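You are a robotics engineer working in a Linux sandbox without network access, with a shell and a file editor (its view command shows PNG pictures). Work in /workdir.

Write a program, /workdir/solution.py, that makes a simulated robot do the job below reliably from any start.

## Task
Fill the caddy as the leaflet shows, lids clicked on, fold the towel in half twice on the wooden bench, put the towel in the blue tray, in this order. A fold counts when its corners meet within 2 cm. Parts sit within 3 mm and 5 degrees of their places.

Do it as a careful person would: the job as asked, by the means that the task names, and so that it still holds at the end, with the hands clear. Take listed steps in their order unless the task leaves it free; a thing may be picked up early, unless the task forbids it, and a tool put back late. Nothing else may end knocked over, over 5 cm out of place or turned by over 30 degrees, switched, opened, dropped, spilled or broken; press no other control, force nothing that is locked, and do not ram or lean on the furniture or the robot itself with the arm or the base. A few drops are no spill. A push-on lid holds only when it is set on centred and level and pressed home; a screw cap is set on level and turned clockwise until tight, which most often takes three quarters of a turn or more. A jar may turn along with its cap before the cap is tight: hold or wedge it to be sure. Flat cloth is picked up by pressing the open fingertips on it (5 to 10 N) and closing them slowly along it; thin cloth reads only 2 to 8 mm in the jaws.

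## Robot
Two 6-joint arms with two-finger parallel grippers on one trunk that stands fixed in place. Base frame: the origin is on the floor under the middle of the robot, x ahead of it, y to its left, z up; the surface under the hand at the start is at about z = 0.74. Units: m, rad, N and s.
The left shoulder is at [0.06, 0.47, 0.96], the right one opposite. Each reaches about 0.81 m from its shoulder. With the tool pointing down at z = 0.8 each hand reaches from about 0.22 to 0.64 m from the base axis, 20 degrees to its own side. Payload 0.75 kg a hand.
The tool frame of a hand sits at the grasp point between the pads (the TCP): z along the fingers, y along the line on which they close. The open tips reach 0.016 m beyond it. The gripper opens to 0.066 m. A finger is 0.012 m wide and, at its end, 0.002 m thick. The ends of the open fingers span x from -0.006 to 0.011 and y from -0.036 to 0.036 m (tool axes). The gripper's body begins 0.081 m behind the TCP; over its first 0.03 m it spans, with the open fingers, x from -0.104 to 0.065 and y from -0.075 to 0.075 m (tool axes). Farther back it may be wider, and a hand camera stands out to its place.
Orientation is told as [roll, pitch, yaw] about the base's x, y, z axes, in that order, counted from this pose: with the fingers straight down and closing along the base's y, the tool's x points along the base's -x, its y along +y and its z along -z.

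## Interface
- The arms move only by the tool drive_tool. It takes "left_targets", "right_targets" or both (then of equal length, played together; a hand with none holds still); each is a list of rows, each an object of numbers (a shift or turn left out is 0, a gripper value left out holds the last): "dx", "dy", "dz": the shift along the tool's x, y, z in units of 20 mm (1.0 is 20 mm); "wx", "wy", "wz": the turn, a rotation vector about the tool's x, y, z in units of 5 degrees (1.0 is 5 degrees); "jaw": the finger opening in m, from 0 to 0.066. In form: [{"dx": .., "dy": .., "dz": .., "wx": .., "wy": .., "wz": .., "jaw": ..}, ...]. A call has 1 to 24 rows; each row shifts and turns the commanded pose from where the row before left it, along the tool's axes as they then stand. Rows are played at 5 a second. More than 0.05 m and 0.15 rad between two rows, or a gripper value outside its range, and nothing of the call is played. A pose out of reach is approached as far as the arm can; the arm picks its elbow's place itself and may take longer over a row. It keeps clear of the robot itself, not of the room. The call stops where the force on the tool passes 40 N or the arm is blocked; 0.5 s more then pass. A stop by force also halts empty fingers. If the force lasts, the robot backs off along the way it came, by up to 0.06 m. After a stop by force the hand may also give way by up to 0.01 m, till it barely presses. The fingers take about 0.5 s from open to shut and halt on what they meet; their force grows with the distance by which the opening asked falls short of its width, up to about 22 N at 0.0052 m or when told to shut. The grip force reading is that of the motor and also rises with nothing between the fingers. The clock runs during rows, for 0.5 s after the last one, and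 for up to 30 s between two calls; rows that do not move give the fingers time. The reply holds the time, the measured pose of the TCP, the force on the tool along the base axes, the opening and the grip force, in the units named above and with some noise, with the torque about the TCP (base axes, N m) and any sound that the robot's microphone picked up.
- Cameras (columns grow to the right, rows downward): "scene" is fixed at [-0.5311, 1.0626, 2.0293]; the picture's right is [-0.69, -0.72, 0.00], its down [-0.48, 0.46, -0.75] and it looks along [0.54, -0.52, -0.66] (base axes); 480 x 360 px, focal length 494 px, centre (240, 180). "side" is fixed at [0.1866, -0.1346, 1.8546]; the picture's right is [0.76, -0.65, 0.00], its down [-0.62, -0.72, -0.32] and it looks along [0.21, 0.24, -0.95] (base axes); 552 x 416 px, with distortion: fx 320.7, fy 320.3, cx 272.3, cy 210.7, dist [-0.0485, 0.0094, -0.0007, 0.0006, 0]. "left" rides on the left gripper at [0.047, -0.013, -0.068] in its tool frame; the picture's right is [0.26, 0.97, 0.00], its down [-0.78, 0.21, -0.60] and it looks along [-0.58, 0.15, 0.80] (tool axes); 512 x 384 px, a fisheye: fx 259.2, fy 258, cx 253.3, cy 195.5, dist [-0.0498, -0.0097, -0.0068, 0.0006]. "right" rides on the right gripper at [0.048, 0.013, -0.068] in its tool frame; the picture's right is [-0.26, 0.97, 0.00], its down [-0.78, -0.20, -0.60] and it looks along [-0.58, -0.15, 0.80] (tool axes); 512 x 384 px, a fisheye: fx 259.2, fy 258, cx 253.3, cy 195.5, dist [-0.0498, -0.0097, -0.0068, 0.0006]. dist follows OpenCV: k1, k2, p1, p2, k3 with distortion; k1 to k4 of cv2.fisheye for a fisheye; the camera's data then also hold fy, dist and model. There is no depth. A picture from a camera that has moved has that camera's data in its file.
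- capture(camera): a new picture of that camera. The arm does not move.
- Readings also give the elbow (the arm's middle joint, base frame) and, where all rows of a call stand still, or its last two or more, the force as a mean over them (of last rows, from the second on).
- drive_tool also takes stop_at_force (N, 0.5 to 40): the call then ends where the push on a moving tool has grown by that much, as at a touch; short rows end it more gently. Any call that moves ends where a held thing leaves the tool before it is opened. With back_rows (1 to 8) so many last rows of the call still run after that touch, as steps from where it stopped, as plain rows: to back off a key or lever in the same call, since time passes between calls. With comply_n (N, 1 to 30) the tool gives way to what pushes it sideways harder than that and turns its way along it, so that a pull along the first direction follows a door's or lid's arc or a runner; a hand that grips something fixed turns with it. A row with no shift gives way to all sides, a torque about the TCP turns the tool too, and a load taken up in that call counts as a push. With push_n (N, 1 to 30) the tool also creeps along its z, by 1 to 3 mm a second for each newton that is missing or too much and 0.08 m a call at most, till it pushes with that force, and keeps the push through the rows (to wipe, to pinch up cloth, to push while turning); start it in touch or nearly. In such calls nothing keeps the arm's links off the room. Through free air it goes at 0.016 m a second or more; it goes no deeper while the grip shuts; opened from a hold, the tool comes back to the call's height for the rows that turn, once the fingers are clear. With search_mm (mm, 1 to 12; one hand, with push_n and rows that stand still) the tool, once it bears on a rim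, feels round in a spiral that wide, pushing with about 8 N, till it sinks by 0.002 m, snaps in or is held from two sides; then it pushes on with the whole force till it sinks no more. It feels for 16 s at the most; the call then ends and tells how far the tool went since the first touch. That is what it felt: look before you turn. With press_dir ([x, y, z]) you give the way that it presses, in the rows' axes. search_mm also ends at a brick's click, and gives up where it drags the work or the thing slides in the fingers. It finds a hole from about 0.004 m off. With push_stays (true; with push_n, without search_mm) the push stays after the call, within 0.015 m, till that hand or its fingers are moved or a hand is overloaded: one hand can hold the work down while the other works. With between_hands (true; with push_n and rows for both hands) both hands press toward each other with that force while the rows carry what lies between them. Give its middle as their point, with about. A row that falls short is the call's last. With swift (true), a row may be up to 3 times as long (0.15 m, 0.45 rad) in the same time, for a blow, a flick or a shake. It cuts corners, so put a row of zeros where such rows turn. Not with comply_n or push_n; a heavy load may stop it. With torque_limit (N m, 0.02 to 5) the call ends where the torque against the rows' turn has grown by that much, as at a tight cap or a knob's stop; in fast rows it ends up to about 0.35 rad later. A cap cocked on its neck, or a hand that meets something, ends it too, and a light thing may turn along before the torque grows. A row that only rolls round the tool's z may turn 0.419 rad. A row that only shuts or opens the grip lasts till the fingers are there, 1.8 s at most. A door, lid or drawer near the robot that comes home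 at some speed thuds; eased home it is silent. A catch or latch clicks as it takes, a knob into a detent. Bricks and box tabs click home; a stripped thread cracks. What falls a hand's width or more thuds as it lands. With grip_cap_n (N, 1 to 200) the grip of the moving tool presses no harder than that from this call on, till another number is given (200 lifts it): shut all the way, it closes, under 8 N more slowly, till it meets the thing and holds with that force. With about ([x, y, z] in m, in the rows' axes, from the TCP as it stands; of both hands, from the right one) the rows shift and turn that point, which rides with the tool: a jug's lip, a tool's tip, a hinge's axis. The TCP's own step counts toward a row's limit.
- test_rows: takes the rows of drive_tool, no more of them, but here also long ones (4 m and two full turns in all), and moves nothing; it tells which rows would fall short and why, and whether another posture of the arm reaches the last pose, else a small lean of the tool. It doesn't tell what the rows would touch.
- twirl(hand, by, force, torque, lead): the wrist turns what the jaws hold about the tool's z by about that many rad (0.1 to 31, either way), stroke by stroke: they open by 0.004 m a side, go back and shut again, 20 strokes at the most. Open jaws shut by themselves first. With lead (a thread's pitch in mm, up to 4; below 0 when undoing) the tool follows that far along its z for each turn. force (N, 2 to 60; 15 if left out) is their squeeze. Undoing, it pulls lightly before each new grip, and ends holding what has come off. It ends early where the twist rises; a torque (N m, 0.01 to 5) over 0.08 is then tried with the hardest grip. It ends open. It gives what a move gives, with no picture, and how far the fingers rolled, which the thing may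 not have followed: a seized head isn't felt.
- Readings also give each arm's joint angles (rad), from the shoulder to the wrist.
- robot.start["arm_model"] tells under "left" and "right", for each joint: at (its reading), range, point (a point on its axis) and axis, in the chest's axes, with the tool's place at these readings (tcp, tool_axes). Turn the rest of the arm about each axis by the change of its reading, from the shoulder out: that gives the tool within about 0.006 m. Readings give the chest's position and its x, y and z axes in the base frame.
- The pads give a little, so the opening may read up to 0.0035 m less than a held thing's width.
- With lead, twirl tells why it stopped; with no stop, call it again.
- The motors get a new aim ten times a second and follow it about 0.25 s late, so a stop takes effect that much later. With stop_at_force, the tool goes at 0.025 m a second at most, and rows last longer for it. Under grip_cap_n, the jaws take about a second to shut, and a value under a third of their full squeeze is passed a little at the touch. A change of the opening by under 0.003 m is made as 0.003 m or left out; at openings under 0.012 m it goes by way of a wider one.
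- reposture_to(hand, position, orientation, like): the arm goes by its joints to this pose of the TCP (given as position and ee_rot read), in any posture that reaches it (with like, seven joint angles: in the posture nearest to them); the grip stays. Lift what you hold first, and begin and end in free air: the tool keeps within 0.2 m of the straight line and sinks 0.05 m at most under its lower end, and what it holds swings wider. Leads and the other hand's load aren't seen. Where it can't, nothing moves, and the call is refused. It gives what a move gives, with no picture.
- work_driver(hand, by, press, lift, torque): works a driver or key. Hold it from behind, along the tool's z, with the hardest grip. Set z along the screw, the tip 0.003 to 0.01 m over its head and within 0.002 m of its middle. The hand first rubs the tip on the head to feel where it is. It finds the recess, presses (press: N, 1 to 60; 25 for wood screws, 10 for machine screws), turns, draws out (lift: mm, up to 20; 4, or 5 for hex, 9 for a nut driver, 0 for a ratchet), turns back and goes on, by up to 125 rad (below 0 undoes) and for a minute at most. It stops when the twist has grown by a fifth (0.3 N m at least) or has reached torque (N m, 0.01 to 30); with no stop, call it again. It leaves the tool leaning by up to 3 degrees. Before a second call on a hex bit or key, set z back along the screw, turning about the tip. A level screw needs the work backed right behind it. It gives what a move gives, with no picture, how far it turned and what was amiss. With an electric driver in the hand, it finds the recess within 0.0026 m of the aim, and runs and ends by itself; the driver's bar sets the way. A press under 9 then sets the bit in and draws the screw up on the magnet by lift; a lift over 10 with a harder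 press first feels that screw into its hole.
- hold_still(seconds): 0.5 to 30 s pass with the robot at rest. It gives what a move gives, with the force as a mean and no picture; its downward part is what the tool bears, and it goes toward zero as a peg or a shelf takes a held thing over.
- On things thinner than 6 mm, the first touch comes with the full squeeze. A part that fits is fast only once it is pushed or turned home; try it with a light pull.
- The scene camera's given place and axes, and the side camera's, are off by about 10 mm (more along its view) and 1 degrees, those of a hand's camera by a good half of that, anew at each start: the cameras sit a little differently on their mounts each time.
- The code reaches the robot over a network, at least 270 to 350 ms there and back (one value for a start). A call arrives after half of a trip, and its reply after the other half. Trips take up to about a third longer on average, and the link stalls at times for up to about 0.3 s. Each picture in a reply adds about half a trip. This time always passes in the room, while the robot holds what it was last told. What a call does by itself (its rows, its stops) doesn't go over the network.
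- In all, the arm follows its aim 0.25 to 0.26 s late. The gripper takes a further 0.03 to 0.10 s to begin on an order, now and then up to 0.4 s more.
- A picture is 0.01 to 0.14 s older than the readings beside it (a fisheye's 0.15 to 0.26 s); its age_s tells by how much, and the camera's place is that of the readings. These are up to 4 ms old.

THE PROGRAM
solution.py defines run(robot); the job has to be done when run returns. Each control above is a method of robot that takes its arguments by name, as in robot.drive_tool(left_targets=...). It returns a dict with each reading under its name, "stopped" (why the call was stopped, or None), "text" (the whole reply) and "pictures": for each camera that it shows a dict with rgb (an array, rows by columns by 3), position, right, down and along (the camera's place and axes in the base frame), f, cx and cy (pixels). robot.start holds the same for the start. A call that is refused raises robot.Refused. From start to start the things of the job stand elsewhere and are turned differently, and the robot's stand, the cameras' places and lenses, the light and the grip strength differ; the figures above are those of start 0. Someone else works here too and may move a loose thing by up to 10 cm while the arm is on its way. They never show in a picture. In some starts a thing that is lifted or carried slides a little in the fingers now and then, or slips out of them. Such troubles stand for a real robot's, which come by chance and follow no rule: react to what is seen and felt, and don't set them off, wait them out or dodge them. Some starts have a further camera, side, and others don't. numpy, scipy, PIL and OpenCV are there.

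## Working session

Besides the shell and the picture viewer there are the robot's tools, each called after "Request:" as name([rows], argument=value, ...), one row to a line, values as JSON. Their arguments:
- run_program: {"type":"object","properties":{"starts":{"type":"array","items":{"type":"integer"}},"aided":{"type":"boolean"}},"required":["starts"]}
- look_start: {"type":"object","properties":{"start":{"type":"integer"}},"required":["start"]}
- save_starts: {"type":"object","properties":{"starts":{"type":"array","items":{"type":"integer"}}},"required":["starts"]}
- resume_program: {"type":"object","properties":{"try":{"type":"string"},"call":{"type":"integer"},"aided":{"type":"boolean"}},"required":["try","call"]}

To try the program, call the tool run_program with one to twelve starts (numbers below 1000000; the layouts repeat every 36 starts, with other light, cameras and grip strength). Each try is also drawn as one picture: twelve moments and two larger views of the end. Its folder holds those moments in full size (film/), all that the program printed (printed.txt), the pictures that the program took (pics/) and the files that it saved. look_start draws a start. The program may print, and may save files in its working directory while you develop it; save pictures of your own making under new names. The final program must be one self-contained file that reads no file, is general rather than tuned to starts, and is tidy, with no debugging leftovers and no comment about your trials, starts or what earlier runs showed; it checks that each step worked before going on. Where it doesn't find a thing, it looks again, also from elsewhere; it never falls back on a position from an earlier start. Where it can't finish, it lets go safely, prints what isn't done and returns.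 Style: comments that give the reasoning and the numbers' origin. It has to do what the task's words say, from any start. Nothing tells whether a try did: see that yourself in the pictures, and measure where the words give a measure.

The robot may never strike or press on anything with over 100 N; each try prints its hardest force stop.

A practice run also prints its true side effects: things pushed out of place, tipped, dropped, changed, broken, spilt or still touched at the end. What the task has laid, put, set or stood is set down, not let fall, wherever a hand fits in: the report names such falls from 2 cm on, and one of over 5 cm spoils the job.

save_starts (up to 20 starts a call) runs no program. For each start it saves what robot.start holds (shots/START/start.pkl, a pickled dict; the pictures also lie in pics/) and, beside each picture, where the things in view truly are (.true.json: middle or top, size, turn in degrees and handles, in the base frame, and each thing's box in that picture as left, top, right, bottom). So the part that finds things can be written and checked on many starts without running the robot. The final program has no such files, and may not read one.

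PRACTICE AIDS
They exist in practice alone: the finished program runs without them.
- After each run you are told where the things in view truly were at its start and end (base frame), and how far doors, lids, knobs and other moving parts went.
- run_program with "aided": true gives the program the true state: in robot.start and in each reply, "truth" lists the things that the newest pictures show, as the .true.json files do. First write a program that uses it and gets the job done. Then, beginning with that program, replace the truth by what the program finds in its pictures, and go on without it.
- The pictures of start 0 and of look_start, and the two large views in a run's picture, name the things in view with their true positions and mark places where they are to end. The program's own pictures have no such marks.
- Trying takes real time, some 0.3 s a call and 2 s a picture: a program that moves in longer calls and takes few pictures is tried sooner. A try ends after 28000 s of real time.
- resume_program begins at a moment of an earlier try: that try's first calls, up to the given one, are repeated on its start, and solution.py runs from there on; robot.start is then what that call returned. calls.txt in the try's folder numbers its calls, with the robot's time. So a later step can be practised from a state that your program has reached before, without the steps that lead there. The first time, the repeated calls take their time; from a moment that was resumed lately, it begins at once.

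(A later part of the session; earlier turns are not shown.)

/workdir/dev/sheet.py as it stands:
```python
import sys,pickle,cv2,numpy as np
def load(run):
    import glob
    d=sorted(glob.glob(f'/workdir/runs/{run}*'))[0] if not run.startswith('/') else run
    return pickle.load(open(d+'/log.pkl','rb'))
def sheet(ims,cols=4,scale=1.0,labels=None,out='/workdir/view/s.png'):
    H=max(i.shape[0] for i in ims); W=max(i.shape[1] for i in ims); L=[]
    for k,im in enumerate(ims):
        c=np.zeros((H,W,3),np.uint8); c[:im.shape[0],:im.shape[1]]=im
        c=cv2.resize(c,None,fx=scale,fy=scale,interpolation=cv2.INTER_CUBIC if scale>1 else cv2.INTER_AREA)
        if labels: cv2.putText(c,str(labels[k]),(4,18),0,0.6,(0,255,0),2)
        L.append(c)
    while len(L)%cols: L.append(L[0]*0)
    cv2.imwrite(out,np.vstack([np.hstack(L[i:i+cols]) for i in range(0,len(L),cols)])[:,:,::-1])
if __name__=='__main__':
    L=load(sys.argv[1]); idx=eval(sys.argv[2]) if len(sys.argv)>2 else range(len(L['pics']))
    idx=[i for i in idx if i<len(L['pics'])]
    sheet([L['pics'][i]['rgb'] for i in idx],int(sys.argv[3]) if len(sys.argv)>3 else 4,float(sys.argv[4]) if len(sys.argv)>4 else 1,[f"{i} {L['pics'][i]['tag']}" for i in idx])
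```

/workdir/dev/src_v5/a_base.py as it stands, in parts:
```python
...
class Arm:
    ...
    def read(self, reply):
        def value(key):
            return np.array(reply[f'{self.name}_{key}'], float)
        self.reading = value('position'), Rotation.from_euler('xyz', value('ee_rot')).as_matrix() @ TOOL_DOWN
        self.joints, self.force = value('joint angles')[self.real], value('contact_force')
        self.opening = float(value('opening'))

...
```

View /workdir/view/s.png

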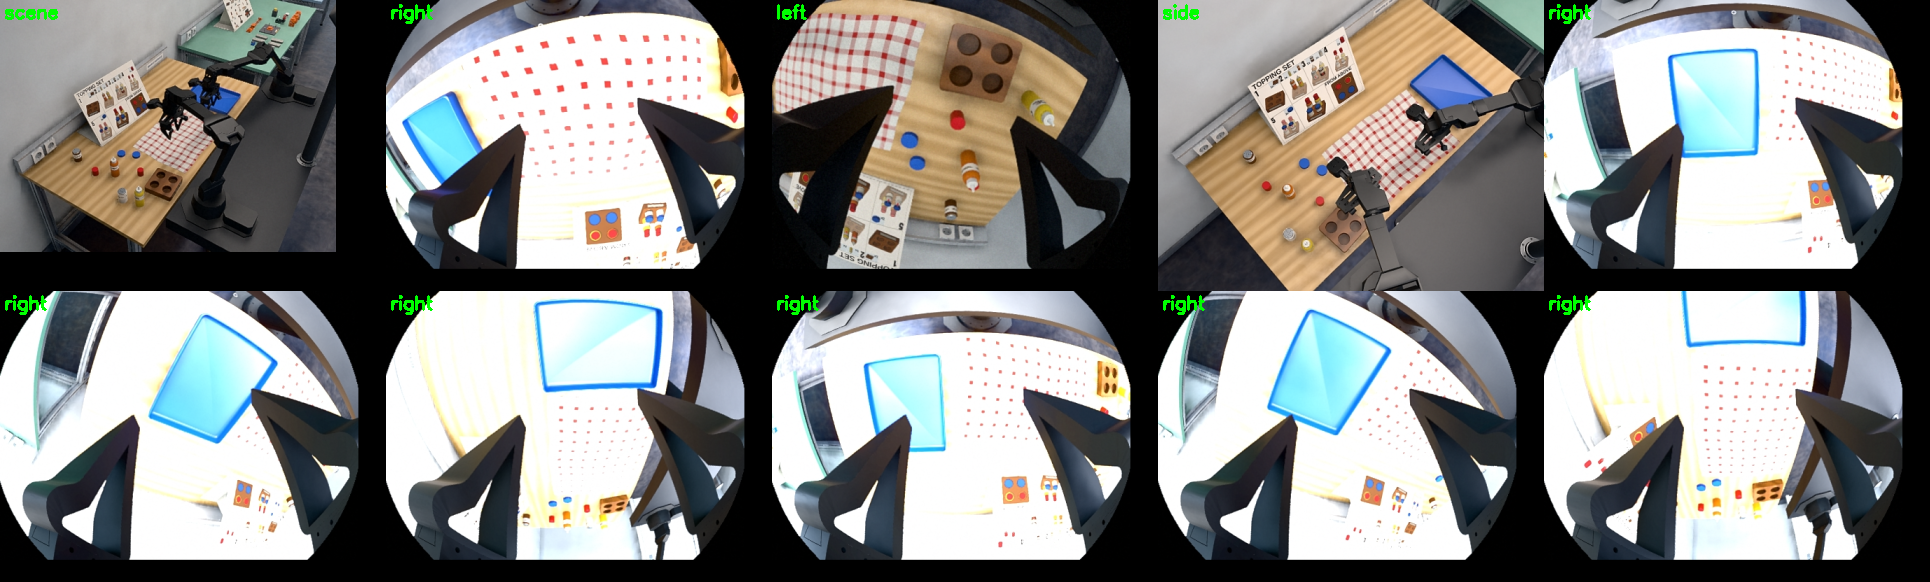

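```bash
cd /workdir/dev; cat > in1.py <<'E'
import sys,re,glob,numpy as np
f=lambda v:'%4d,%4d,%3d'%tuple(v)
R=[]
for d in sorted(glob.glob('/workdir/runs/*')):
    if int(d.split('/')[-1][:3])<int(sys.argv[1]): continue
    C={}
    for l in open(d+'/out.txt'):
        m=re.match(r'\[(\d+)\] (.*) corners (\[\[.*\]\]) top (\S+)',l)
        if m: C[m[2]]=np.array(eval(m[3]))
    if 'p4' in C and 'fold 2' in C:
        R.append(((C['fold 2'][1]-C['fold 2'][0])[1],d[-12:-9]+'_'+d[-3:]+' '+' | '.join(t+f(C[t][1]-C[t][0]) for t in('fold 1','drawn','p4','p5','p7','fold 2') if t in C)+' z0 %d'%(C['p4'][0][2]-740)+' c0-c2 '+f(C['fold 2'][0]-C['fold 2'][2])))
R.sort()
for r in R[:16]+R[len(R)//2-2:len(R)//2+3]+R[-5:]: print(r[1])
print(len(R),[r[0] for r in R].__repr__().replace('np.int64',''))
E
python in1.py 64
```

```text
074_219 fold 1  13,   6,  0 | drawn   7,   9,  0 | p4 -10, -31,  0 | p5  -4, -33,  0 | p7  -1, -32,  0 | fold 2   0, -32,  0 z0 1 c0-c2    2,   0,  2
074_212 fold 1  22,   9, -1 | drawn  16,  16,  0 | p4  -4, -27,  0 | p5  -1, -22,  0 | p7   2, -23,  2 | fold 2   2, -22,  2 z0 1 c0-c2   -2,   1,  1
066_189 fold 1  12,   5, -1 | drawn  14,   4, -3 | p4  -7, -23,  1 | p5  -1, -23,  0 | p7   3, -21,  4 | fold 2   3, -21,  4 z0 1 c0-c2   15, -10, -1
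064_167 fold 1  13,  17,  0 | drawn  70, -57,  0 | p4  -2, -17,  0 | p5   1, -17,  1 | p7   4, -17,  1 | fold 2   4, -16,  1 z0 1 c0-c2   -3,   1,  1
065_178 fold 1  12,   6, -1 | drawn  15,  12,  0 | p4  -3, -11,  1 | p5   1, -11,  3 | p7   4, -13,  3 | fold 2   4, -13,  3 z0 1 c0-c2   -4,   0,  2
064_166 fold 1  15,   6, -1 | drawn  14,  -9,  0 | p4  -2,  -8, -2 | p5   2,  -9, -1 | p7   5,  -9, -4 | fold 2   5, -10, -4 z0 3 c0-c2   11,   2,  2
064_163 fold 1  11,   6,  0 | drawn  34,  12,  0 | p4   1, -11, -2 | p5   3, -10, -2 | p7   5,  -9, -4 | fold 2   5,  -9, -4 z0 3 c0-c2   -2,  -2,  5
066_192 fold 1  14,   6, -1 | drawn   7,   9,  0 | p4  -2,  -7, -3 | p5   4,  -9, -5 | p7   4,  -9,  0 | fold 2   4,  -9,  0 z0 5 c0-c2   -3,   8,  5
073_201 fold 1  14,   7, -1 | drawn   9,   8,  0 | p4   1, -11,  0 | p5   3, -10,  0 | p7   5,  -9,  0 | fold 2   5,  -9,  0 z0 3 c0-c2   -4,   3,  5
073_199 fold 1  13,   7,  0 | drawn  12,  10,  0 | p4  -1, -10, -1 | p5   2,  -8,  1 | p7   3,  -8,  0 | fold 2   4,  -8,  0 z0 4 c0-c2   -3,   0,  5
073_210 fold 1  10,   5,  0 | drawn   7,   8,  0 | p4  -7,  -4, -1 | p5  -4,  -7, -2 | p7  -3,  -8, -1 | fold 2  -2,  -8, -1 z0 2 c0-c2   -4,   6,  3
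074_215 fold 1  13,   6, -1 | drawn   1,  12,  0 | p4   0, -10, -1 | p5   2,  -9, -1 | p7   4,  -8, -1 | fold 2   4,  -8, -1 z0 3 c0-c2    1,  -3,  5
066_198 fold 1  -7,   5,  2 | drawn  -2,  -1,  4 | p4 -12,   0, -1 | p5 -11,  -4,  1 | p7 -10,  -7, -1 | fold 2  -9,  -7, -1 z0 2 c0-c2    0,  -2,  3
073_204 fold 1  12,   6,  0 | drawn   9,   7,  0 | p4   1,  -6, -1 | p5   2,  -7, -1 | p7   3,  -6, -1 | fold 2   4,  -7, -1 z0 4 c0-c2   -5,   4,  6
073_206 fold 1  12,   5, -1 | drawn  10,   7,  0 | p4  -1,  -6,  0 | p5   1,  -7,  1 | p7   3,  -7,  1 | fold 2   3,  -7,  1 z0 1 c0-c2    2,   1,  3
064_174 fold 1  10,   5,  0 | drawn   9,   6,  0 | p4  -3,  -6, -2 | p5  -2,  -6, -2 | p7  -1,  -6, -2 | fold 2  -1,  -6, -2 z0 3 c0-c2   -2,  -1,  5
065_184 fold 1  15,   7,  0 | drawn  13,  13,  0 | p4   1,  -2, -1 | p5   1,  -2,  0 | p7   3,  -2, -1 | fold 2   2,  -3, -1 z0 4 c0-c2    4,  -2,  5
074_216 fold 1  12,   7, -1 | drawn   6,   5,  0 | p4   1,  -2, -1 | p5   1,  -2, -1 | p7   2,  -3, -1 | fold 2   3,  -3,  0 z0 3 c0-c2    1,  -2,  4
065_180 fold 1  12,   7, -1 | drawn   7,   5,  0 | p4   2,   0, -1 | p5   3,  -1, -1 | p7   4,  -2,  0 | fold 2   4,  -2,  0 z0 3 c0-c2    0,   2,  4
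073_200 fold 1  11,   6,  0 | drawn   7,   6,  0 | p4   4,  -3, -4 | p5   5,  -3, -4 | p7   6,  -3, -3 | fold 2   6,  -2, -3 z0 7 c0-c2   -1,  -5,  8
073_209 fold 1  13,   8, -1 | drawn   6,   5,  0 | p4   1,   1, -1 | p5   1,   0, -1 | p7   3,  -1, -1 | fold 2   3,  -2, -1 z0 3 c0-c2    2,  -2,  5
065_176 fold 1  -6,   6,  2 | drawn   4,  -6, 10 | p4 -14,  10,  0 | p5 -12,   7,  2 | p7 -12,   3,  0 | fold 2 -12,   3,  0 z0 3 c0-c2    0,   2,  4
066_195 fold 1  13,   6, -1 | drawn  -8,   7, -1 | p4   1,   6,  0 | p5   4,   2, -1 | p7  -2,   4,  0 | fold 2  -1,   4,  0 z0 5 c0-c2   -4,  -1,  7
065_179 fold 1  14,   7, -1 | drawn   7,   7,  0 | p4  -6,   8,  0 | p5  -6,   6,  2 | p7  -7,   5, -1 | fold 2  -7,   5,  0 z0 1 c0-c2    2,  -3,  3
065_186 fold 1  21,   7, -1 | drawn  12,  12,  0 | p4   3,   3, -1 | p5   2,   5, -1 | p7   2,   5, -1 | fold 2   1,   5, -1 z0 3 c0-c2   -4,   3,  5
073_203 fold 1  12,   8,  0 | drawn  20,   4,  0 | p4   6,   9, -3 | p5   2,  10, -2 | p7   2,  11, -5 | fold 2   2,  11, -5 z0 4 c0-c2    2, -17,  7
54 [(-32), (-22), (-21), (-16), (-13), (-10), (-9), (-9), (-9), (-8), (-8), (-8), (-7), (-7), (-7), (-6), (-5), (-4), (-4), (-4), (-4), (-4), (-3), (-3), (-3), (-3), (-3), (-2), (-2), (-2), (-1), (-1), (-1), (-1), (-1), (0), (0), (0), (0), (1), (1), (1), (1), (1), (2), (2), (2), (2), (3), (3), (4), (5), (5), (11)]
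```

```bash
cd /workdir/dev; cat > /tmp/v.py <<'E'
exec(open('/workdir/dev/x.py').read())
from sheet import load,sheet
ims=[];lab=[]
for r in('074_start219','074_start212','066_start189','074_start216'):
    L=load(r); P=L['pics']
    for t in('p4','p5','laid'):
        p=[p for p in P if p['tag']==t and p['cam']=='left'][-1]; ims.append(p['rgb']); lab.append(r[-3:]+' '+t)
    p=[p for p in P if p['tag']=='folded towel'][0]; ims.append(p['rgb']); lab.append('above')
sheet(ims,4,0.9,lab)
E
python /tmp/v.py
```

```text
(no output)
```

View /workdir/view/s.png

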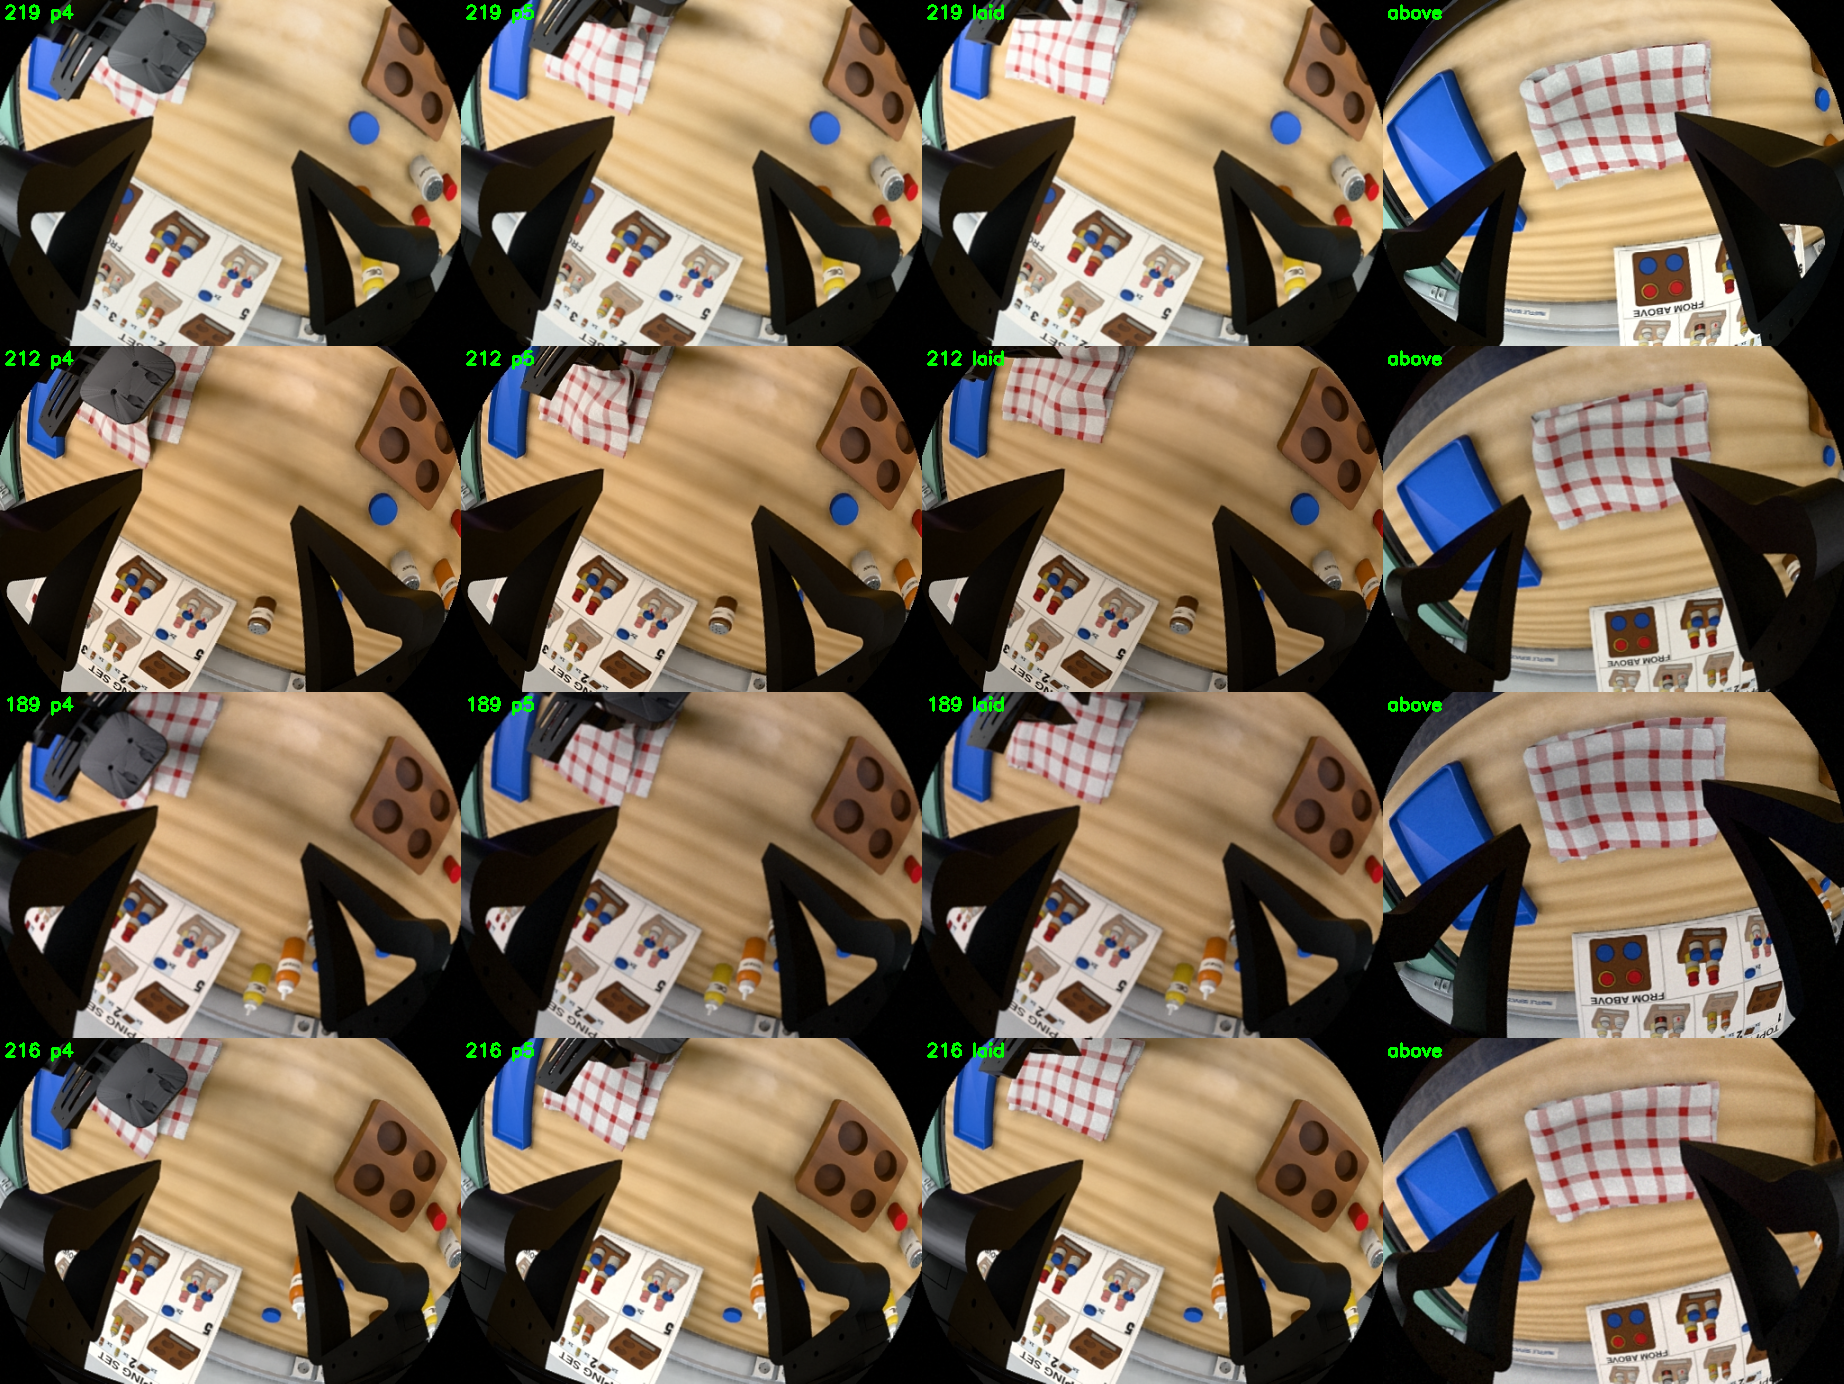

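```bash
cd /workdir/dev; cat > in2.py <<'E'
import sys,glob,numpy as np
from sheet import load
for run in sys.argv[1:]:
    L=load(run); k=[p['call'] for p in L['pics'] if p['tag']=='drawn'][0]; k2=[p['call'] for p in L['pics'] if p['tag']=='p5'][0]; o=[]; o2=[]
    for i,e in enumerate(L['log'][k-1:k2]):
        r=e['reply']; t=[t for t in r.get('truth') or [] if t['name']=='towel']
        if i and e['name']!='drive_tool': continue
        if not t: o.append('?'); continue
        C=np.array(t[0]['own_corners'])*1000
        if not i: ref=at=C[2]*[1,1,0]+[0,0,741]
        o.append('%4d,%4d,%3d'%tuple(C[0]-ref)); o2.append('%4d,%4d,%3d'%tuple(C[1]-C[0]))
    print(run[-3:],'c0 ',' |'.join(o)); print('  c1-c0',' |'.join(o2))
E
python in2.py 074_start219 074_start212 066_start189 065_start178 073_start201 074_start215 074_start216 073_start209 073_start208 074_start221 073_start203 065_start186
```

```text
219 c0  -100,-370,  5 | -94,-381,  5 | -24,-379,  5 |  21,-322,  8 |  67,-248,  0 |  79,-202,  0 |  81,-161,  0 |  72,-108,  0 |  53, -57,  0 |  25, -20,  0
  c1-c0    7,   9,  0 |   3,  11,  0 |  19,  11,  0 |   4,   1,  1 | -18,   3,  0 | -21, -14,  0 | -21, -21,  0 | -19, -25,  0 | -10, -31,  0 |  -4, -33,  0
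212 c0   -95,-398,  5 | -68,-425,  9 | -40,-406, 35 |  72,-314, 19 |  84,-217,  2 | 103,-176,  0 | 101,-133,  0 |  84, -88,  0 |  57, -51,  0 |  29, -22,  0
  c1-c0   16,  16,  0 |   7,  17, -4 |  18,   9,-10 |   0,  -2, -5 |  -2,  -5, -2 | -15, -16,  0 | -14, -25,  0 |  -9, -27,  0 |  -3, -27,  0 |  -1, -22,  0
189 c0   -79,-362,  8 | -63,-353,  5 | -49,-343,  5 |   0,-327,  6 |  48,-312, 30 |  58,-237,  0 |  69,-184,  0 |  68,-160,  1 |  56, -99,  2 |  36, -70,  1
  c1-c0   14,   4, -3 |  16,   2,  0 |  15,   3,  0 |  -5,   6, -1 |  -6,   4,  0 |  12,  21,  0 |   7,  20,  0 |   5,  18, -1 |   2,  15, -2 |  -1,  15, -1
178 c0  -110,-382,  5 |-100,-395,  8 |   7,-334, 17 |  28,-305, 25 |  43,-231,  1 |  65,-174,  1 |  71,-127,  0 |  61, -89,  0 |  45, -53,  0 |  15, -17,  2
  c1-c0   15,  12,  0 |  13,  10, -3 |   2,  31, -7 |   0,   5,  2 |  -3,  -3, -1 |  -5,  -5, -1 |  -5,  -8,  0 |  -4,  -8,  1 |  -3, -11,  1 |   1, -11,  3
201 c0   -91,-373,  5 | -86,-382,  5 | -15,-375,  7 |  22,-327,  6 |  62,-249,  0 |  77,-197,  0 |  85,-145,  1 |  75,-101,  2 |  55, -50,  2 |  29, -22,  2
  c1-c0    9,   8,  0 |   8,  10,  0 |  12,  10, -2 |   4,   1, -1 |  -6,   0,  0 |  -7, -10,  1 |  -5, -12,  0 |  -2, -12,  0 |   1, -11,  0 |   3, -10,  0
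215 c0   -61,-394,  5 | -63,-391,  5 | -35,-379,  6 |  15,-325,  7 |  56,-249,  1 |  77,-213,  3 |  83,-163,  3 |  74,-100,  3 |  58, -65,  2 |  33, -33,  1
  c1-c0    1,  12,  0 |  12,  -1,  0 |   7,   2, -1 |  -2,   1, -2 |  -3,  -3, -1 |  -8,  -5, -3 |  -7,  -6, -3 |  -4,  -9, -3 |   0, -10, -1 |   2,  -9, -1
216 c0  -107,-361,  5 |-107,-365,  6 | -20,-361,  5 |  38,-312, 15 |  48,-255,  2 |  73,-194,  2 |  84,-150,  1 |  74,-101,  2 |  55, -65,  2 |  31, -34,  1
  c1-c0    6,   5,  0 |   7,   5, -1 |  17,   7,  0 |   5,   1,  1 |   1,   0, -2 |   0,  -1, -2 |   0,  -3, -1 |   1,  -3, -1 |   1,  -2, -1 |   1,  -2, -1
209 c0  -100,-366,  5 | -99,-375,  6 |  -2,-352,  5 |  24,-318,  5 |  57,-296, 31 |  81,-207,  0 |  86,-164,  0 |  77,-117,  2 |  57, -74,  2 |  33, -40,  2
  c1-c0    6,   5,  0 |   5,   7, -1 |  10,  30,  0 |   9,   1,  2 |   5,   3, -1 |  -3,  10,  1 |  -3,   8,  0 |  -2,   3, -1 |   1,   1, -1 |   1,   0, -1
208 c0   -98,-373,  5 | -94,-384,  5 | -12,-368,  5 |  24,-321,  6 |  54,-297, 32 |  71,-203,  2 |  79,-160,  2 |  73,-115,  3 |  55, -67,  3 |  29, -28,  2
  c1-c0    8,   7,  0 |   6,   4,  0 |  13,  10,  0 |   8,   2,  1 |   5,   0, -2 |  -1,   2, -2 |  -3,   2, -2 |  -4,   1, -2 |   0,  -2, -2 |   1,  -4, -1
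221 c0   -87,-412,  5 | -94,-410,  8 |   6,-365, 23 |  30,-309, 14 |  53,-292, 32 |  69,-191,  2 |  75,-150,  2 |  65,-110,  2 |  45, -71,  2 |  24, -24,  2
  c1-c0    2,  28,  0 |  12,  13, -3 |  12,  17, -9 |  10,  -2, -1 |   9,   2, -1 |   3,   1, -2 |   3,   1, -2 |   2,   2, -2 |   2,   2, -2 |   2,   3, -2
203 c0   -72,-370,  5 | -51,-363,  5 | -18,-354,  5 |  21,-317,  5 |  60,-306, 31 |  59,-227,  2 |  54,-187,  2 |  49,-148,  3 |  44, -99,  3 |  28, -55,  4
  c1-c0   20,   4,  0 |  25,  13,  0 |  11,  19,  0 | -23,  13,  0 | -12,  -5, -5 |  10,   2, -2 |   9,   5, -2 |   8,   6, -3 |   6,   9, -3 |   2,  10, -2
186 c0  -110,-396,  5 | -95,-412,  7 | -41,-411, 42 |  41,-307, 17 |  60,-284, 32 |  70,-184,  2 |  74,-139,  2 |  63, -79,  2 |  42, -43,  2 |  18, -17,  5
  c1-c0   12,  12,  0 |   8,  10, -2 |  57,  32,-14 |   5,   0,  0 |   5,   1, -2 |   5,   2, -2 |   4,   3, -2 |   2,   3, -1 |   3,   3, -1 |   2,   5, -1
```

```bash
cd /workdir; ls; ls src dev | head -150; cat dev/var.py; cat dev/sol_tw.py
```

```text
__pycache__
dev
pics
runs
shots
solution.py
src
start0
tab.py
view
dev:
__pycache__
addviews.py
aid.py
build.py
c1.py
c2.py
cache
cal_0.pkl
cal_108.pkl
cal_36.pkl
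cal_72.pkl
cam.py
cams005.pkl
cams_start.pkl
cl.py
cs.py
dl.py
e1.py
e2.py
e3.py
ed.py
en.pkl
en.py
ep.py
f1.py
f2.py
fake.py
fit0.py
g1.py
g2.py
g3.py
g4.py
g_pinned.py
h1.py
h2.py
h_caddy_old.py
hv.py
in1.py
in2.py
k1.py
k2.py
k3.pkl
k3.py
k4.py
kin.py
lay.py
lib0.py
m1.py
o.sh
o0
o1
p1.py
paints.pkl
pk.py
plot.py
pn.py
pp.py
ps.sh
q1.py
q10.py
q11.py
q12.py
q13.py
q14.py
q15.py
q16.py
q17.py
q18.py
q2.py
q20.py
q21.py
q22.py
q23.py
q24.py
q25.py
q3.py
q4.py
q5.py
q6.py
q7.py
q8.py
q9.py
queue.json
rel.py
replay.py
res.py
rl.py
rp.py
sc.py
sc2.pkl
sc2.py
sheet.py
sol_all.py
sol_flip.py
sol_mid.py
sol_one.py
sol_parts.py
sol_peel.py
sol_pin.py
sol_probe.py
sol_probe2.py
sol_rel.py
sol_stat.py
sol_towel.py
sol_tr.py
sol_tw.py
src_v1
src_v2
src_v3
src_v4
src_v5
st.py
sw.py
t1.py
t2.py
t3.py
t4.py
t5.py
tint.pkl
tint.py
tr.py
tr2.py
tv.py
tv2.py
v1.py
v2.py
v3.py
var.py
w1.py
w2.py
w3.py
w4.py
x.py

src:
a_base.py
b_calib.py
c_shapes.py
d_find.py
e_clothsee.py
f_cloth.py
g_towel.py
h_caddy.py
i_run.py
V=startno()%2; FWD=0.012; WIDTH=(0.046,0.040)[V]; STACK=0.003; PUSH=6.0
P=(2,4,7)[startno()//2%3]
print('VAR',V,P)
if V==0:
    _s=open('/workdir/dev/g_pinned.py').read(); exec(_s[_s.index('def pinch_loop'):_s.index('def put_in_tray')].replace('def pinch_loop','def scoop_loop'))
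def stroke(rig,point,way,push):
    right=rig.right; axes=tool_axes()
    def pose(p,h): return holding(right,at_height(p,TRAY_FLOOR+h),axes)
    rig.move(right,pose(point,0.035),jaw=0.0,rest=2)
    rig.move(right,pose(point,0.022),step=0.007)
    rig.play({right:right.path(pose(point,0.003),step=0.005,rest=0)+[(*pose(point,0.003),0,3.0)]*2},free=False)
    ground=0.003+right.position[2]-right.goal[0][2]; show(rig,right,'down')
    rows=[(*r,push) for r in between(pose(point,ground),pose(point+way,ground),max(3,int(np.linalg.norm(way)/0.004)),0.0)]
    rig.play({right:rows+rows[-1:]},free=False); show(rig,right,'stroked')
    rig.move(right,pose(point+way,0.04),step=0.008)
def smooth_out(rig,tray):
    right=rig.right; C=log_towel(rig,'s0'); c=C[1:].mean(0)
    for i in range(3):
        rig.move(right,holding(right,at_height(c+[-0.015,-0.04,0],0.84),TOOL_DOWN),jaw=OPEN,rest=2)
        rig.robot.tag='corner'; rig.look(right)
        d=(C[1:].mean(0)-C[0])*[1,1,0]
        if np.linalg.norm(d)<0.008 or i==2: break
        print('stroke',d*1000)
        stroke(rig,C[0]+[-0.05,-0.02,0],d*0.85,P); C=log_towel(rig,f's{i+1}')
exec(open('/workdir/dev/x.py').read())
def run(robot):
    sp=Spy(robot)
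    try:
        exec(open('/workdir/dev/var.py').read(),globals())
        rig=Rig(sp); t=sp.thing('topping caddy')
        caddy=Caddy(at_height(t[0]['centre'],.74),about_z((t[0]['yaw']+90)*DEG))
        try:
            ends,tray=first_fold(rig,caddy)
            packet,true=second_fold(rig,draw_aside(rig,ends,tray))
            put_in_tray(rig,packet,tray); print('DONE',true,sp.last['t'])
        except Trouble as e: print('STOP',e); log_towel(rig,'trouble')
    finally: sp.save()
```

```bash
cd /workdir; wc src/*.py; cat src/g_towel.py
```

```text
   515   2909  24388 src/a_base.py
   107    804   6134 src/b_calib.py
   261   1798  14121 src/c_shapes.py
    70    515   3790 src/d_find.py
   128    895   6632 src/e_clothsee.py
    68    405   3119 src/f_cloth.py
   285   2346  16574 src/g_towel.py
   511   3283  27186 src/h_caddy.py
    37    180   1648 src/i_run.py
  1982  13135 103592 total


# ---------------------------------------------------------------- folding the towel

TRIES = 3
PACKET = np.array([0.16, 0.225])    # the towel folded twice; the second fold's loop takes up some length
INSET = {'left': 0.032, 'right': 0.026}     # from a hand to the towel's end; the left one keeps off the caddy
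TO_CORNER = np.array([0.136, 0.031])    # from the tips to the corner that trails from them (the pleat takes 24 mm)
# The right fingertips' way for the second fold, counted from its end: towards the hem, along the crease and up
# (mm), then the hand's turn and lean (degrees). It stays within half the crease's length of the crease's middle,
# so the lying half is never tugged. It swings out over the hem, so the corners trail and aren't tucked under,
# and it rises by no more than 45 degrees, as the two layers part once they hang free.
SWING = [(62, -338, 132, -65, 0), (114, -285, 139, -35, 0), (140, -230, 137, -10, 0), (151, -178, 124, 10, 5),
         (145, -121, 105, 30, 10), (128, -77, 84, 45, 15), (97, -43, 65, 59, 20)]
# Two stops on its last stretch: the pose, where the trailing corner lies then in a fold that comes out true
# (mm from the lying corner, as measured), and what share of a miss along each side the hand makes up for.
SWING_STOPS = [((60, -18, 45, 73, 22), (51, -57), (0.0, 0.35)), ((28, -4, 32, 82, 25), (28, -24), (0.9, 0.9))]


def find_towel_and_tray(rig):
    """The spread towel lies in the middle of the bench and the tray on its right, give or take 0.15 m."""
    for shift in ((0, 0, 0), (0.03, 0.06, 0.05), (0, -0.05, 0.08)):
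        views = survey(rig, shift)
        towel = find_patch(views, cloth_evidence, Patch(rig.bench + [-0.08, 0, 0.002], 0, TOWEL), 0.14, 15 * DEG)
        tray = find_patch(views[1::2], tray_evidence,
                          Patch(at_height(rig.bench - [0.14, 0.365, 0], TRAY_RIM), 0, TRAY), 0.16, 30 * DEG)
        if towel and tray:
            return towel, tray
    raise Trouble(f"the {'tray' if towel else 'towel'} is nowhere to be seen")


def find_from_above(rig, what, evidence, guess, slack):
    """Finds a patch with the right hand's camera, from ever higher up. Returns it and the view."""
    right = rig.right
    for height, wider in ((0.93, 0.0), (1.0, 0.06), (1.07, 0.12)):
        # From beside its near half, the camera sees it between and behind the fingers.
        rig.move(right, holding(right, at_height(guess.middle - AHEAD * 0.05, height), TOOL_DOWN), jaw=OPEN, rest=2)
        rig.robot.tag=what  #D
        view = rig.look(right)
        patch = find_patch([view], evidence, guess, slack + wider, (12 + 150 * wider) * DEG)
        if patch:
            return patch, view
    raise Trouble(f'the {what} is nowhere to be seen')


def crease_axes(arm, bearing):
    """The fingers close along the towel's short side; the left hand leans away from the caddy beside it."""
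    return tool_axes(bearing - 90 * DEG, 15 * DEG if arm.side > 0 else 0.0, bearing + 90 * DEG)


def pinch_midline(rig, towel):
    """Takes the towel halfway along both short sides. Returns the two points, or None."""
    ahead, across = towel.ways
    points = {arm: towel.middle + across * arm.side * (TOWEL[1] / 2 - INSET[arm.name]) for arm in rig.arms}
    axes = {arm: crease_axes(arm, towel.bearing) for arm in rig.arms}
    width = 0.040   # the pleat is then deep enough to hold
    # From high up a hand sees both long edges; from low down it sees to the millimetre where it is on the checks.
    # The hands turn by way of straight ahead, as the other way round ends at the wrist's stop.
    rig.play({arm: arm.path(*(holding(arm, at_height(points[arm], 0.97), facing)
                              for facing in (TOOL_DOWN, tool_axes(towel.bearing - 90 * DEG))), rest=2)
              for arm in rig.arms})
    rig.robot.tag='high'  #D
    high = {arm: rig.look(arm) for arm in rig.arms}
    there = find_patch(list(high.values()), cloth_evidence, towel, 0.06, 3 * DEG)
    if there is None or np.linalg.norm(there.middle - towel.middle) > 0.025:     # it has been moved
        return None
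    middles = {arm: halfway(high[arm], points[arm], ahead, TOWEL[0]) for arm in rig.arms}
    if all(middle is None for middle in middles.values()):
        return None
    points = {arm: either(middles[arm], points[arm]) for arm in rig.arms}
    rig.play({arm: arm.path(holding(arm, at_height(points[arm], 0.815), axes[arm]), jaw=width, rest=2)
              for arm in rig.arms})
    rig.robot.tag='low'  #D
    for arm in rig.arms:
        low, outward, inset = rig.look(arm), across * arm.side, INSET[arm.name]
        point = either(same_spot(high[arm], points[arm], low), points[arm])
        points[arm] = point + outward * (either(cloth_end(low, point, outward, inset, 0.02), inset) - inset)
    taken = pinch(rig, rig.arms, lambda arm, height, _: tips_at(at_height(points[arm], BENCH_Z + height), axes[arm]),
                  width, 9.0)
    return points if taken else None


def crease_place(towel, tray, caddy):
    """The middle of the first fold: level with the tray, no nearer than the hands can lean, and with
    room for a finger between the towel's ends and the tray and the caddy, as far as these leave any."""
    right = tray.grid(0.01)[..., 1].max() + 0.03 + TOWEL[1] / 2
    left = surfaces([caddy])[:, 1].min() - 0.02 - TOWEL[1] / 2
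    y = np.clip(towel.middle[1], right, left) if right < left else max(0.4 * left + 0.6 * right, right - 0.012)
    return np.array([np.clip(tray.middle[0] - 0.09, 0.31, 0.375), y, BENCH_Z])


def first_fold(rig, caddy):
    """Lifts the towel by its midline, so that the halves hang together, and lays it down with the crease nearest.

    Both hands keep their hold. Returns where their tips are and the tray.
    """
    for _ in range(TRIES):
        towel, tray = find_towel_and_tray(rig)
        log_towel(rig,'start')  #D
        points = pinch_midline(rig, towel)
        if points:
            break
        rig.play({arm: arm.path(holding(arm, at_height(arm.goal[0], 0.97), TOOL_DOWN)) for arm in rig.arms})
    else:
        raise Trouble('the towel cannot be picked up')
    half = np.linalg.norm(points[rig.left] - points[rig.right]) / 2 - 0.002     # a little slack
    ends = {arm: crease_place(towel, tray, caddy) + LEFT * arm.side * half for arm in rig.arms}

    def pose(arm, back, height, lean=0.0):
        # The left hand, which lets go first, leans so that its pleat falls away from the cloth.
        lean *= DEG if arm is rig.left else 0
        return holding(arm, ends[arm] + [back, 0, height], turn(-LEFT * lean) @ crease_axes(arm, 0.0))

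    # It hangs 0.14 m from the tips.
    carry_cloth(rig, {arm: arm.path(holding(arm, at_height(points[arm], 0.905), crease_axes(arm, towel.bearing)),
                                    step=0.015, rest=0) for arm in rig.arms})
    carry_cloth(rig, {arm: arm.path(pose(arm, 0.20, 0.17), step=0.015, rest=6) for arm in rig.arms})
    # The hem first meets the bench at a shallow angle, so that both layers trail the same way;
    # then the hands sink no faster than they draw, which keeps the cloth from piling up.
    paths = {}
    for arm in rig.arms:
        stops = [arm.goal, pose(arm, 0.11, 0.115), pose(arm, 0.05, 0.045, 10), pose(arm, 0, 0.012, 25)]
        rows = [row for a, b, count in zip(stops, stops[1:], (8, 11, 5)) for row in between(a, b, count, 0.0)]
        paths[arm] = rows + rows[-1:] * 5
    carry_cloth(rig, paths)
    log_towel(rig,'fold 1')  #D
    return ends, tray


def draw_aside(rig, ends, tray):
    """Draws the folded towel along until the right hand can reach its left end, where the left hand then lets go.

    The right end rises clear of the tray. Returns where the left hand held it.
    """
    left, right = rig.arms
    span = np.linalg.norm(ends[left] - ends[right])
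    # The second fold comes half a span from the left hand, and wants room for a tilted hand beside the tray.
    y = min(ends[left][1], tray.grid(0.01)[..., 1].max() + 0.08 + span / 2, 0.085)
    count = max(8, int((ends[left][1] - y) / 0.012))
    paths = {left: [], right: []}
    for share in np.arange(1, count + 1) / count:
        point, height = ends[left] + LEFT * (y - ends[left][1]) * share, 0.012 + 0.098 * min(1, 2 * share)
        apart = math.sqrt(span ** 2 - height ** 2) - 0.11 * height      # the crease sags, so it spans less
        paths[left].append((*holding(left, point + UP * 0.012, left.goal[1]), 0.0))
        paths[right].append((*holding(right, point + [0, -apart, height], crease_axes(right, 0.0)), 0.0))
    carry_cloth(rig, paths)
    release_cloth(rig, [left])
    return point


def watch_corner(rig, held):
    """Puts the left hand where it sees the hem and leaves room for the right one.

    Returns the lying half's outer corner and the bearing of its short side.
    """
    left = rig.left
    rig.move(left, holding(left, held + [0.03, 0.07, 0.16], tool_axes(-45 * DEG)), jaw=OPEN, rest=0)
    for offset, slack in (((0.075, 0.14, 0.195), 0.05), ((0.04, 0.14, 0.23), 0.12)):
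        rig.move(left, holding(left, held + offset, tool_axes(0, 20 * DEG, -90 * DEG)), rest=2)
        rig.robot.tag='static'  #D
        view = rig.look(left)
        corner = cloth_corner(view, held + [TO_CORNER[0], 0.02, 0], 0.0, slack)
        if corner is not None:
            near, far = (cloth_end(view, corner - LEFT * back, AHEAD, 0.0, 0.045) for back in (0.02, 0.13))
            bearing = 0.0 if near is None or far is None else math.atan2(far - near, 0.11)
            return either(cloth_corner(view, corner, bearing, 0.01), corner), bearing
    raise Trouble("the towel's corner is nowhere to be seen")


def second_fold(rig, held):
    """The right hand, which still has the crease, brings its end over onto the other, watched by the left one.

    Returns the folded towel and whether its corners were seen to meet.
    """
    left, right = rig.arms
    corner, bearing = watch_corner(rig, held)
    C=log_towel(rig,'drawn'); print('seen static',((corner-C[2:].mean(0))[:2]*1000).round(),'bearing %.1f'%(bearing/DEG))  #D
    ways = about_z(bearing).T[:2]
    lying = Patch(corner - PACKET / 2 @ ways, bearing, PACKET)

    def pose(ahead, across, height, yaw, lean):
        tips = at_height(corner + (np.array([ahead, across]) / 1000 - TO_CORNER + shift) @ ways, BENCH_Z + height / 1000)
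        return holding(right, tips, tool_axes(bearing + yaw * DEG, lean * DEG, bearing + (yaw - 90) * DEG))

    def swing(*stops, step=0.012):
        for stop in stops:      # with a halt at each, in which the cloth comes to rest
            carry_cloth(rig, {right: right.path(pose(*stop), step=step, rest=2)})

    stops = SWING
    for attempt in range(TRIES):
        shift = np.zeros(2)
        for stop, expected, share in SWING_STOPS:
            swing(*stops, stop)
            stops, expected = [], np.array(expected) / 1000
            C=log_towel(rig,'p4' if share[0]==0 else 'p5')  #D
            # The top half turns by twice the angle by which the fold is still askew.
            seen = cloth_corner(rig.look(left), corner + expected @ ways, bearing - stop[0] / 200, 0.06, lying)
            miss = None if seen is None else ways @ (seen - corner) - expected
            if miss is not None:
                # Drawn towards the robot, the corner also swings to the left, by 0.6 of that.
                made_up = miss * share
                shift += np.clip([-made_up[0], -made_up[1] - 0.6 * made_up[0]], (-0.015, -0.008), (0.015, 0.025))
            print('seen',seen is not None and (((seen-C[:2].mean(0))[:2]*1000).round(),(miss*1000).round()),(shift*1000).round())  #D
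        # Cloth cannot be pushed back, and a wrinkle in the hem drops out only when it is lifted again.
        true = miss is not None and abs(miss[0]) < 0.028 and -0.035 < miss[1] + 0.6 * miss[0] < 0.018
        if true or attempt == TRIES - 1:
            break
        stops = SWING[:1:-1] + SWING[1:]
    # The tips stay high until they are there, or they would drag the lying half along.
    for height in (28, 15):
        swing((0, 0, height, 90, 25), step=0.008)
        log_towel(rig,'p6' if height==28 else 'p7'); show(rig,right)  #D
    release_cloth(rig, [right], way=unit(UP + 0.15 * ways[0]))     # cloth that hangs on a finger isn't drawn back then
    rig.robot.tag='laid'  #D
    outer = cloth_corner(rig.look(left), corner, bearing, 0.04)
    print('seen outer',outer is not None and ((outer-corner)[:2]*1000).round(),true)  #D
    rig.move(left, (np.array([0.36, 0.30, 1.0]), TOOL_DOWN))
    return lying, true and outer is not None and np.linalg.norm(outer - corner) < 0.02


def scoop_loop(rig, packet, point, tray, width):
    """Takes the folded towel by the loop of its second fold, which holds all four layers together.

    The hand is tilted, so that the lower tip gets under the loop. It takes no more than the loop, as the upper
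    tip would otherwise gather more of the top layers than the lower one of the bottom, and shift the corners.
    Returns the point held and the tilt, or None.
    """
    right, gap, depth = rig.right, 0.010, 0.87 * width - 0.014      # the lower tip goes from gap outside to depth inside
    ahead, across = packet.ways
    # At the rim's height the lower finger stands out by 14 mm, and 1 mm more for each degree of tilt.
    room = (point - tray.middle) @ tray.ways[1] - TRAY[1] / 2 - gap - 0.008
    tilt = np.clip((room - 0.014) / 0.001, 0, 30) * DEG
    axes = right.leaned(point + across * depth + UP * TIP, tool_axes(packet.bearing, tilt, packet.bearing + 90 * DEG), ahead)

    def pose(_, height, jaw):   # the lower tip slides along the bench while the upper one comes down
        lower = point + across * (depth - (gap + depth) * jaw / width) + UP * height
        return tips_at(lower + axes[:, 1] * jaw / 2, axes)

    rig.move(right, pose(right, 0.06, width), pose(right, 0.03, width), step=0.02, jaw=width, rest=2)
    rig.robot.tag='hover'  #D
    end = cloth_end(rig.look(right), point + UP * 0.008, -across, 0.0, 0.025)   # it bulges 8 mm over the bench
    print('scoop room %.3f %.0f'%(room,tilt/DEG),end)  #D
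    if end is None:
        return None
    point = point - across * end
    return (point + across * depth, tilt) if pinch(rig, [right], pose, width, 2.0) else None


def put_in_tray(rig, packet, tray):
    """Draws the towel over the tray's rim by its last fold. Hanging free, its layers would fan out."""
    right = rig.right
    for width in (0.036, 0.040, 0.045, 0.052):
        tray, _ = find_from_above(rig, 'tray', tray_evidence, tray, 0.11)
        packet, view = find_from_above(rig, 'folded towel', cloth_evidence, packet, 0.05)
        if width==0.036: log_towel(rig,'fold 2')  #D
        across = packet.ways[1]
        loop, open_end = (packet.middle + way * either(cloth_end(view, at_height(packet.middle, BENCH_Z + height), way,
                                                                 PACKET[1] / 2), PACKET[1] / 2)
                          for way, height in ((-across, 0.018), (across, 0.003)))
        taken = scoop_loop(rig, packet, at_height(loop, BENCH_Z), tray, width)
        if taken:
            break
    else:
        raise Trouble('the folded towel cannot be picked up')
    held, tilt = taken
    print('four jaw',right.opening)  #D
    line = tray.middle + tray.ways[0] * np.clip((held - tray.middle) @ tray.ways[0], -0.018, 0.018)

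    def tips(point, z, bearing=tray.bearing, tilt=tilt):
        return holding(right, at_height(point, z), tool_axes(bearing, tilt, bearing + 90 * DEG))

    # The open end has to drop in 10 mm clear of the left wall, which is 0.103 m from the middle.
    end = 0.103 - 0.010 - (open_end - held) @ across
    carry_cloth(rig, {right: right.path(tips(held - across * 0.015, 0.79, packet.bearing),
                                        tips(held - across * 0.06, 0.84, packet.bearing),
                                        tips(line + tray.ways[1] * 0.02, 0.84),
                                        tips(line + tray.ways[1] * end, TRAY_FLOOR + 0.04), step=0.012)})
    log_towel(rig,'across')  #D
    # The towel is a little longer than the tray is wide, so the loop is set down inside the right wall.
    rig.move(right, tips(line - tray.ways[1] * 0.078, TRAY_FLOOR + 0.022, tilt=5 * DEG), step=0.008)
    release_cloth(rig, [right], 0.02)
    tray, view = find_from_above(rig, 'tray', tray_or_cloth_evidence, tray, 0.02)
    log_towel(rig,'in tray')  #D
    if not lies_in(view, tray):
        raise Trouble("the towel doesn't lie wholly in the tray")
```

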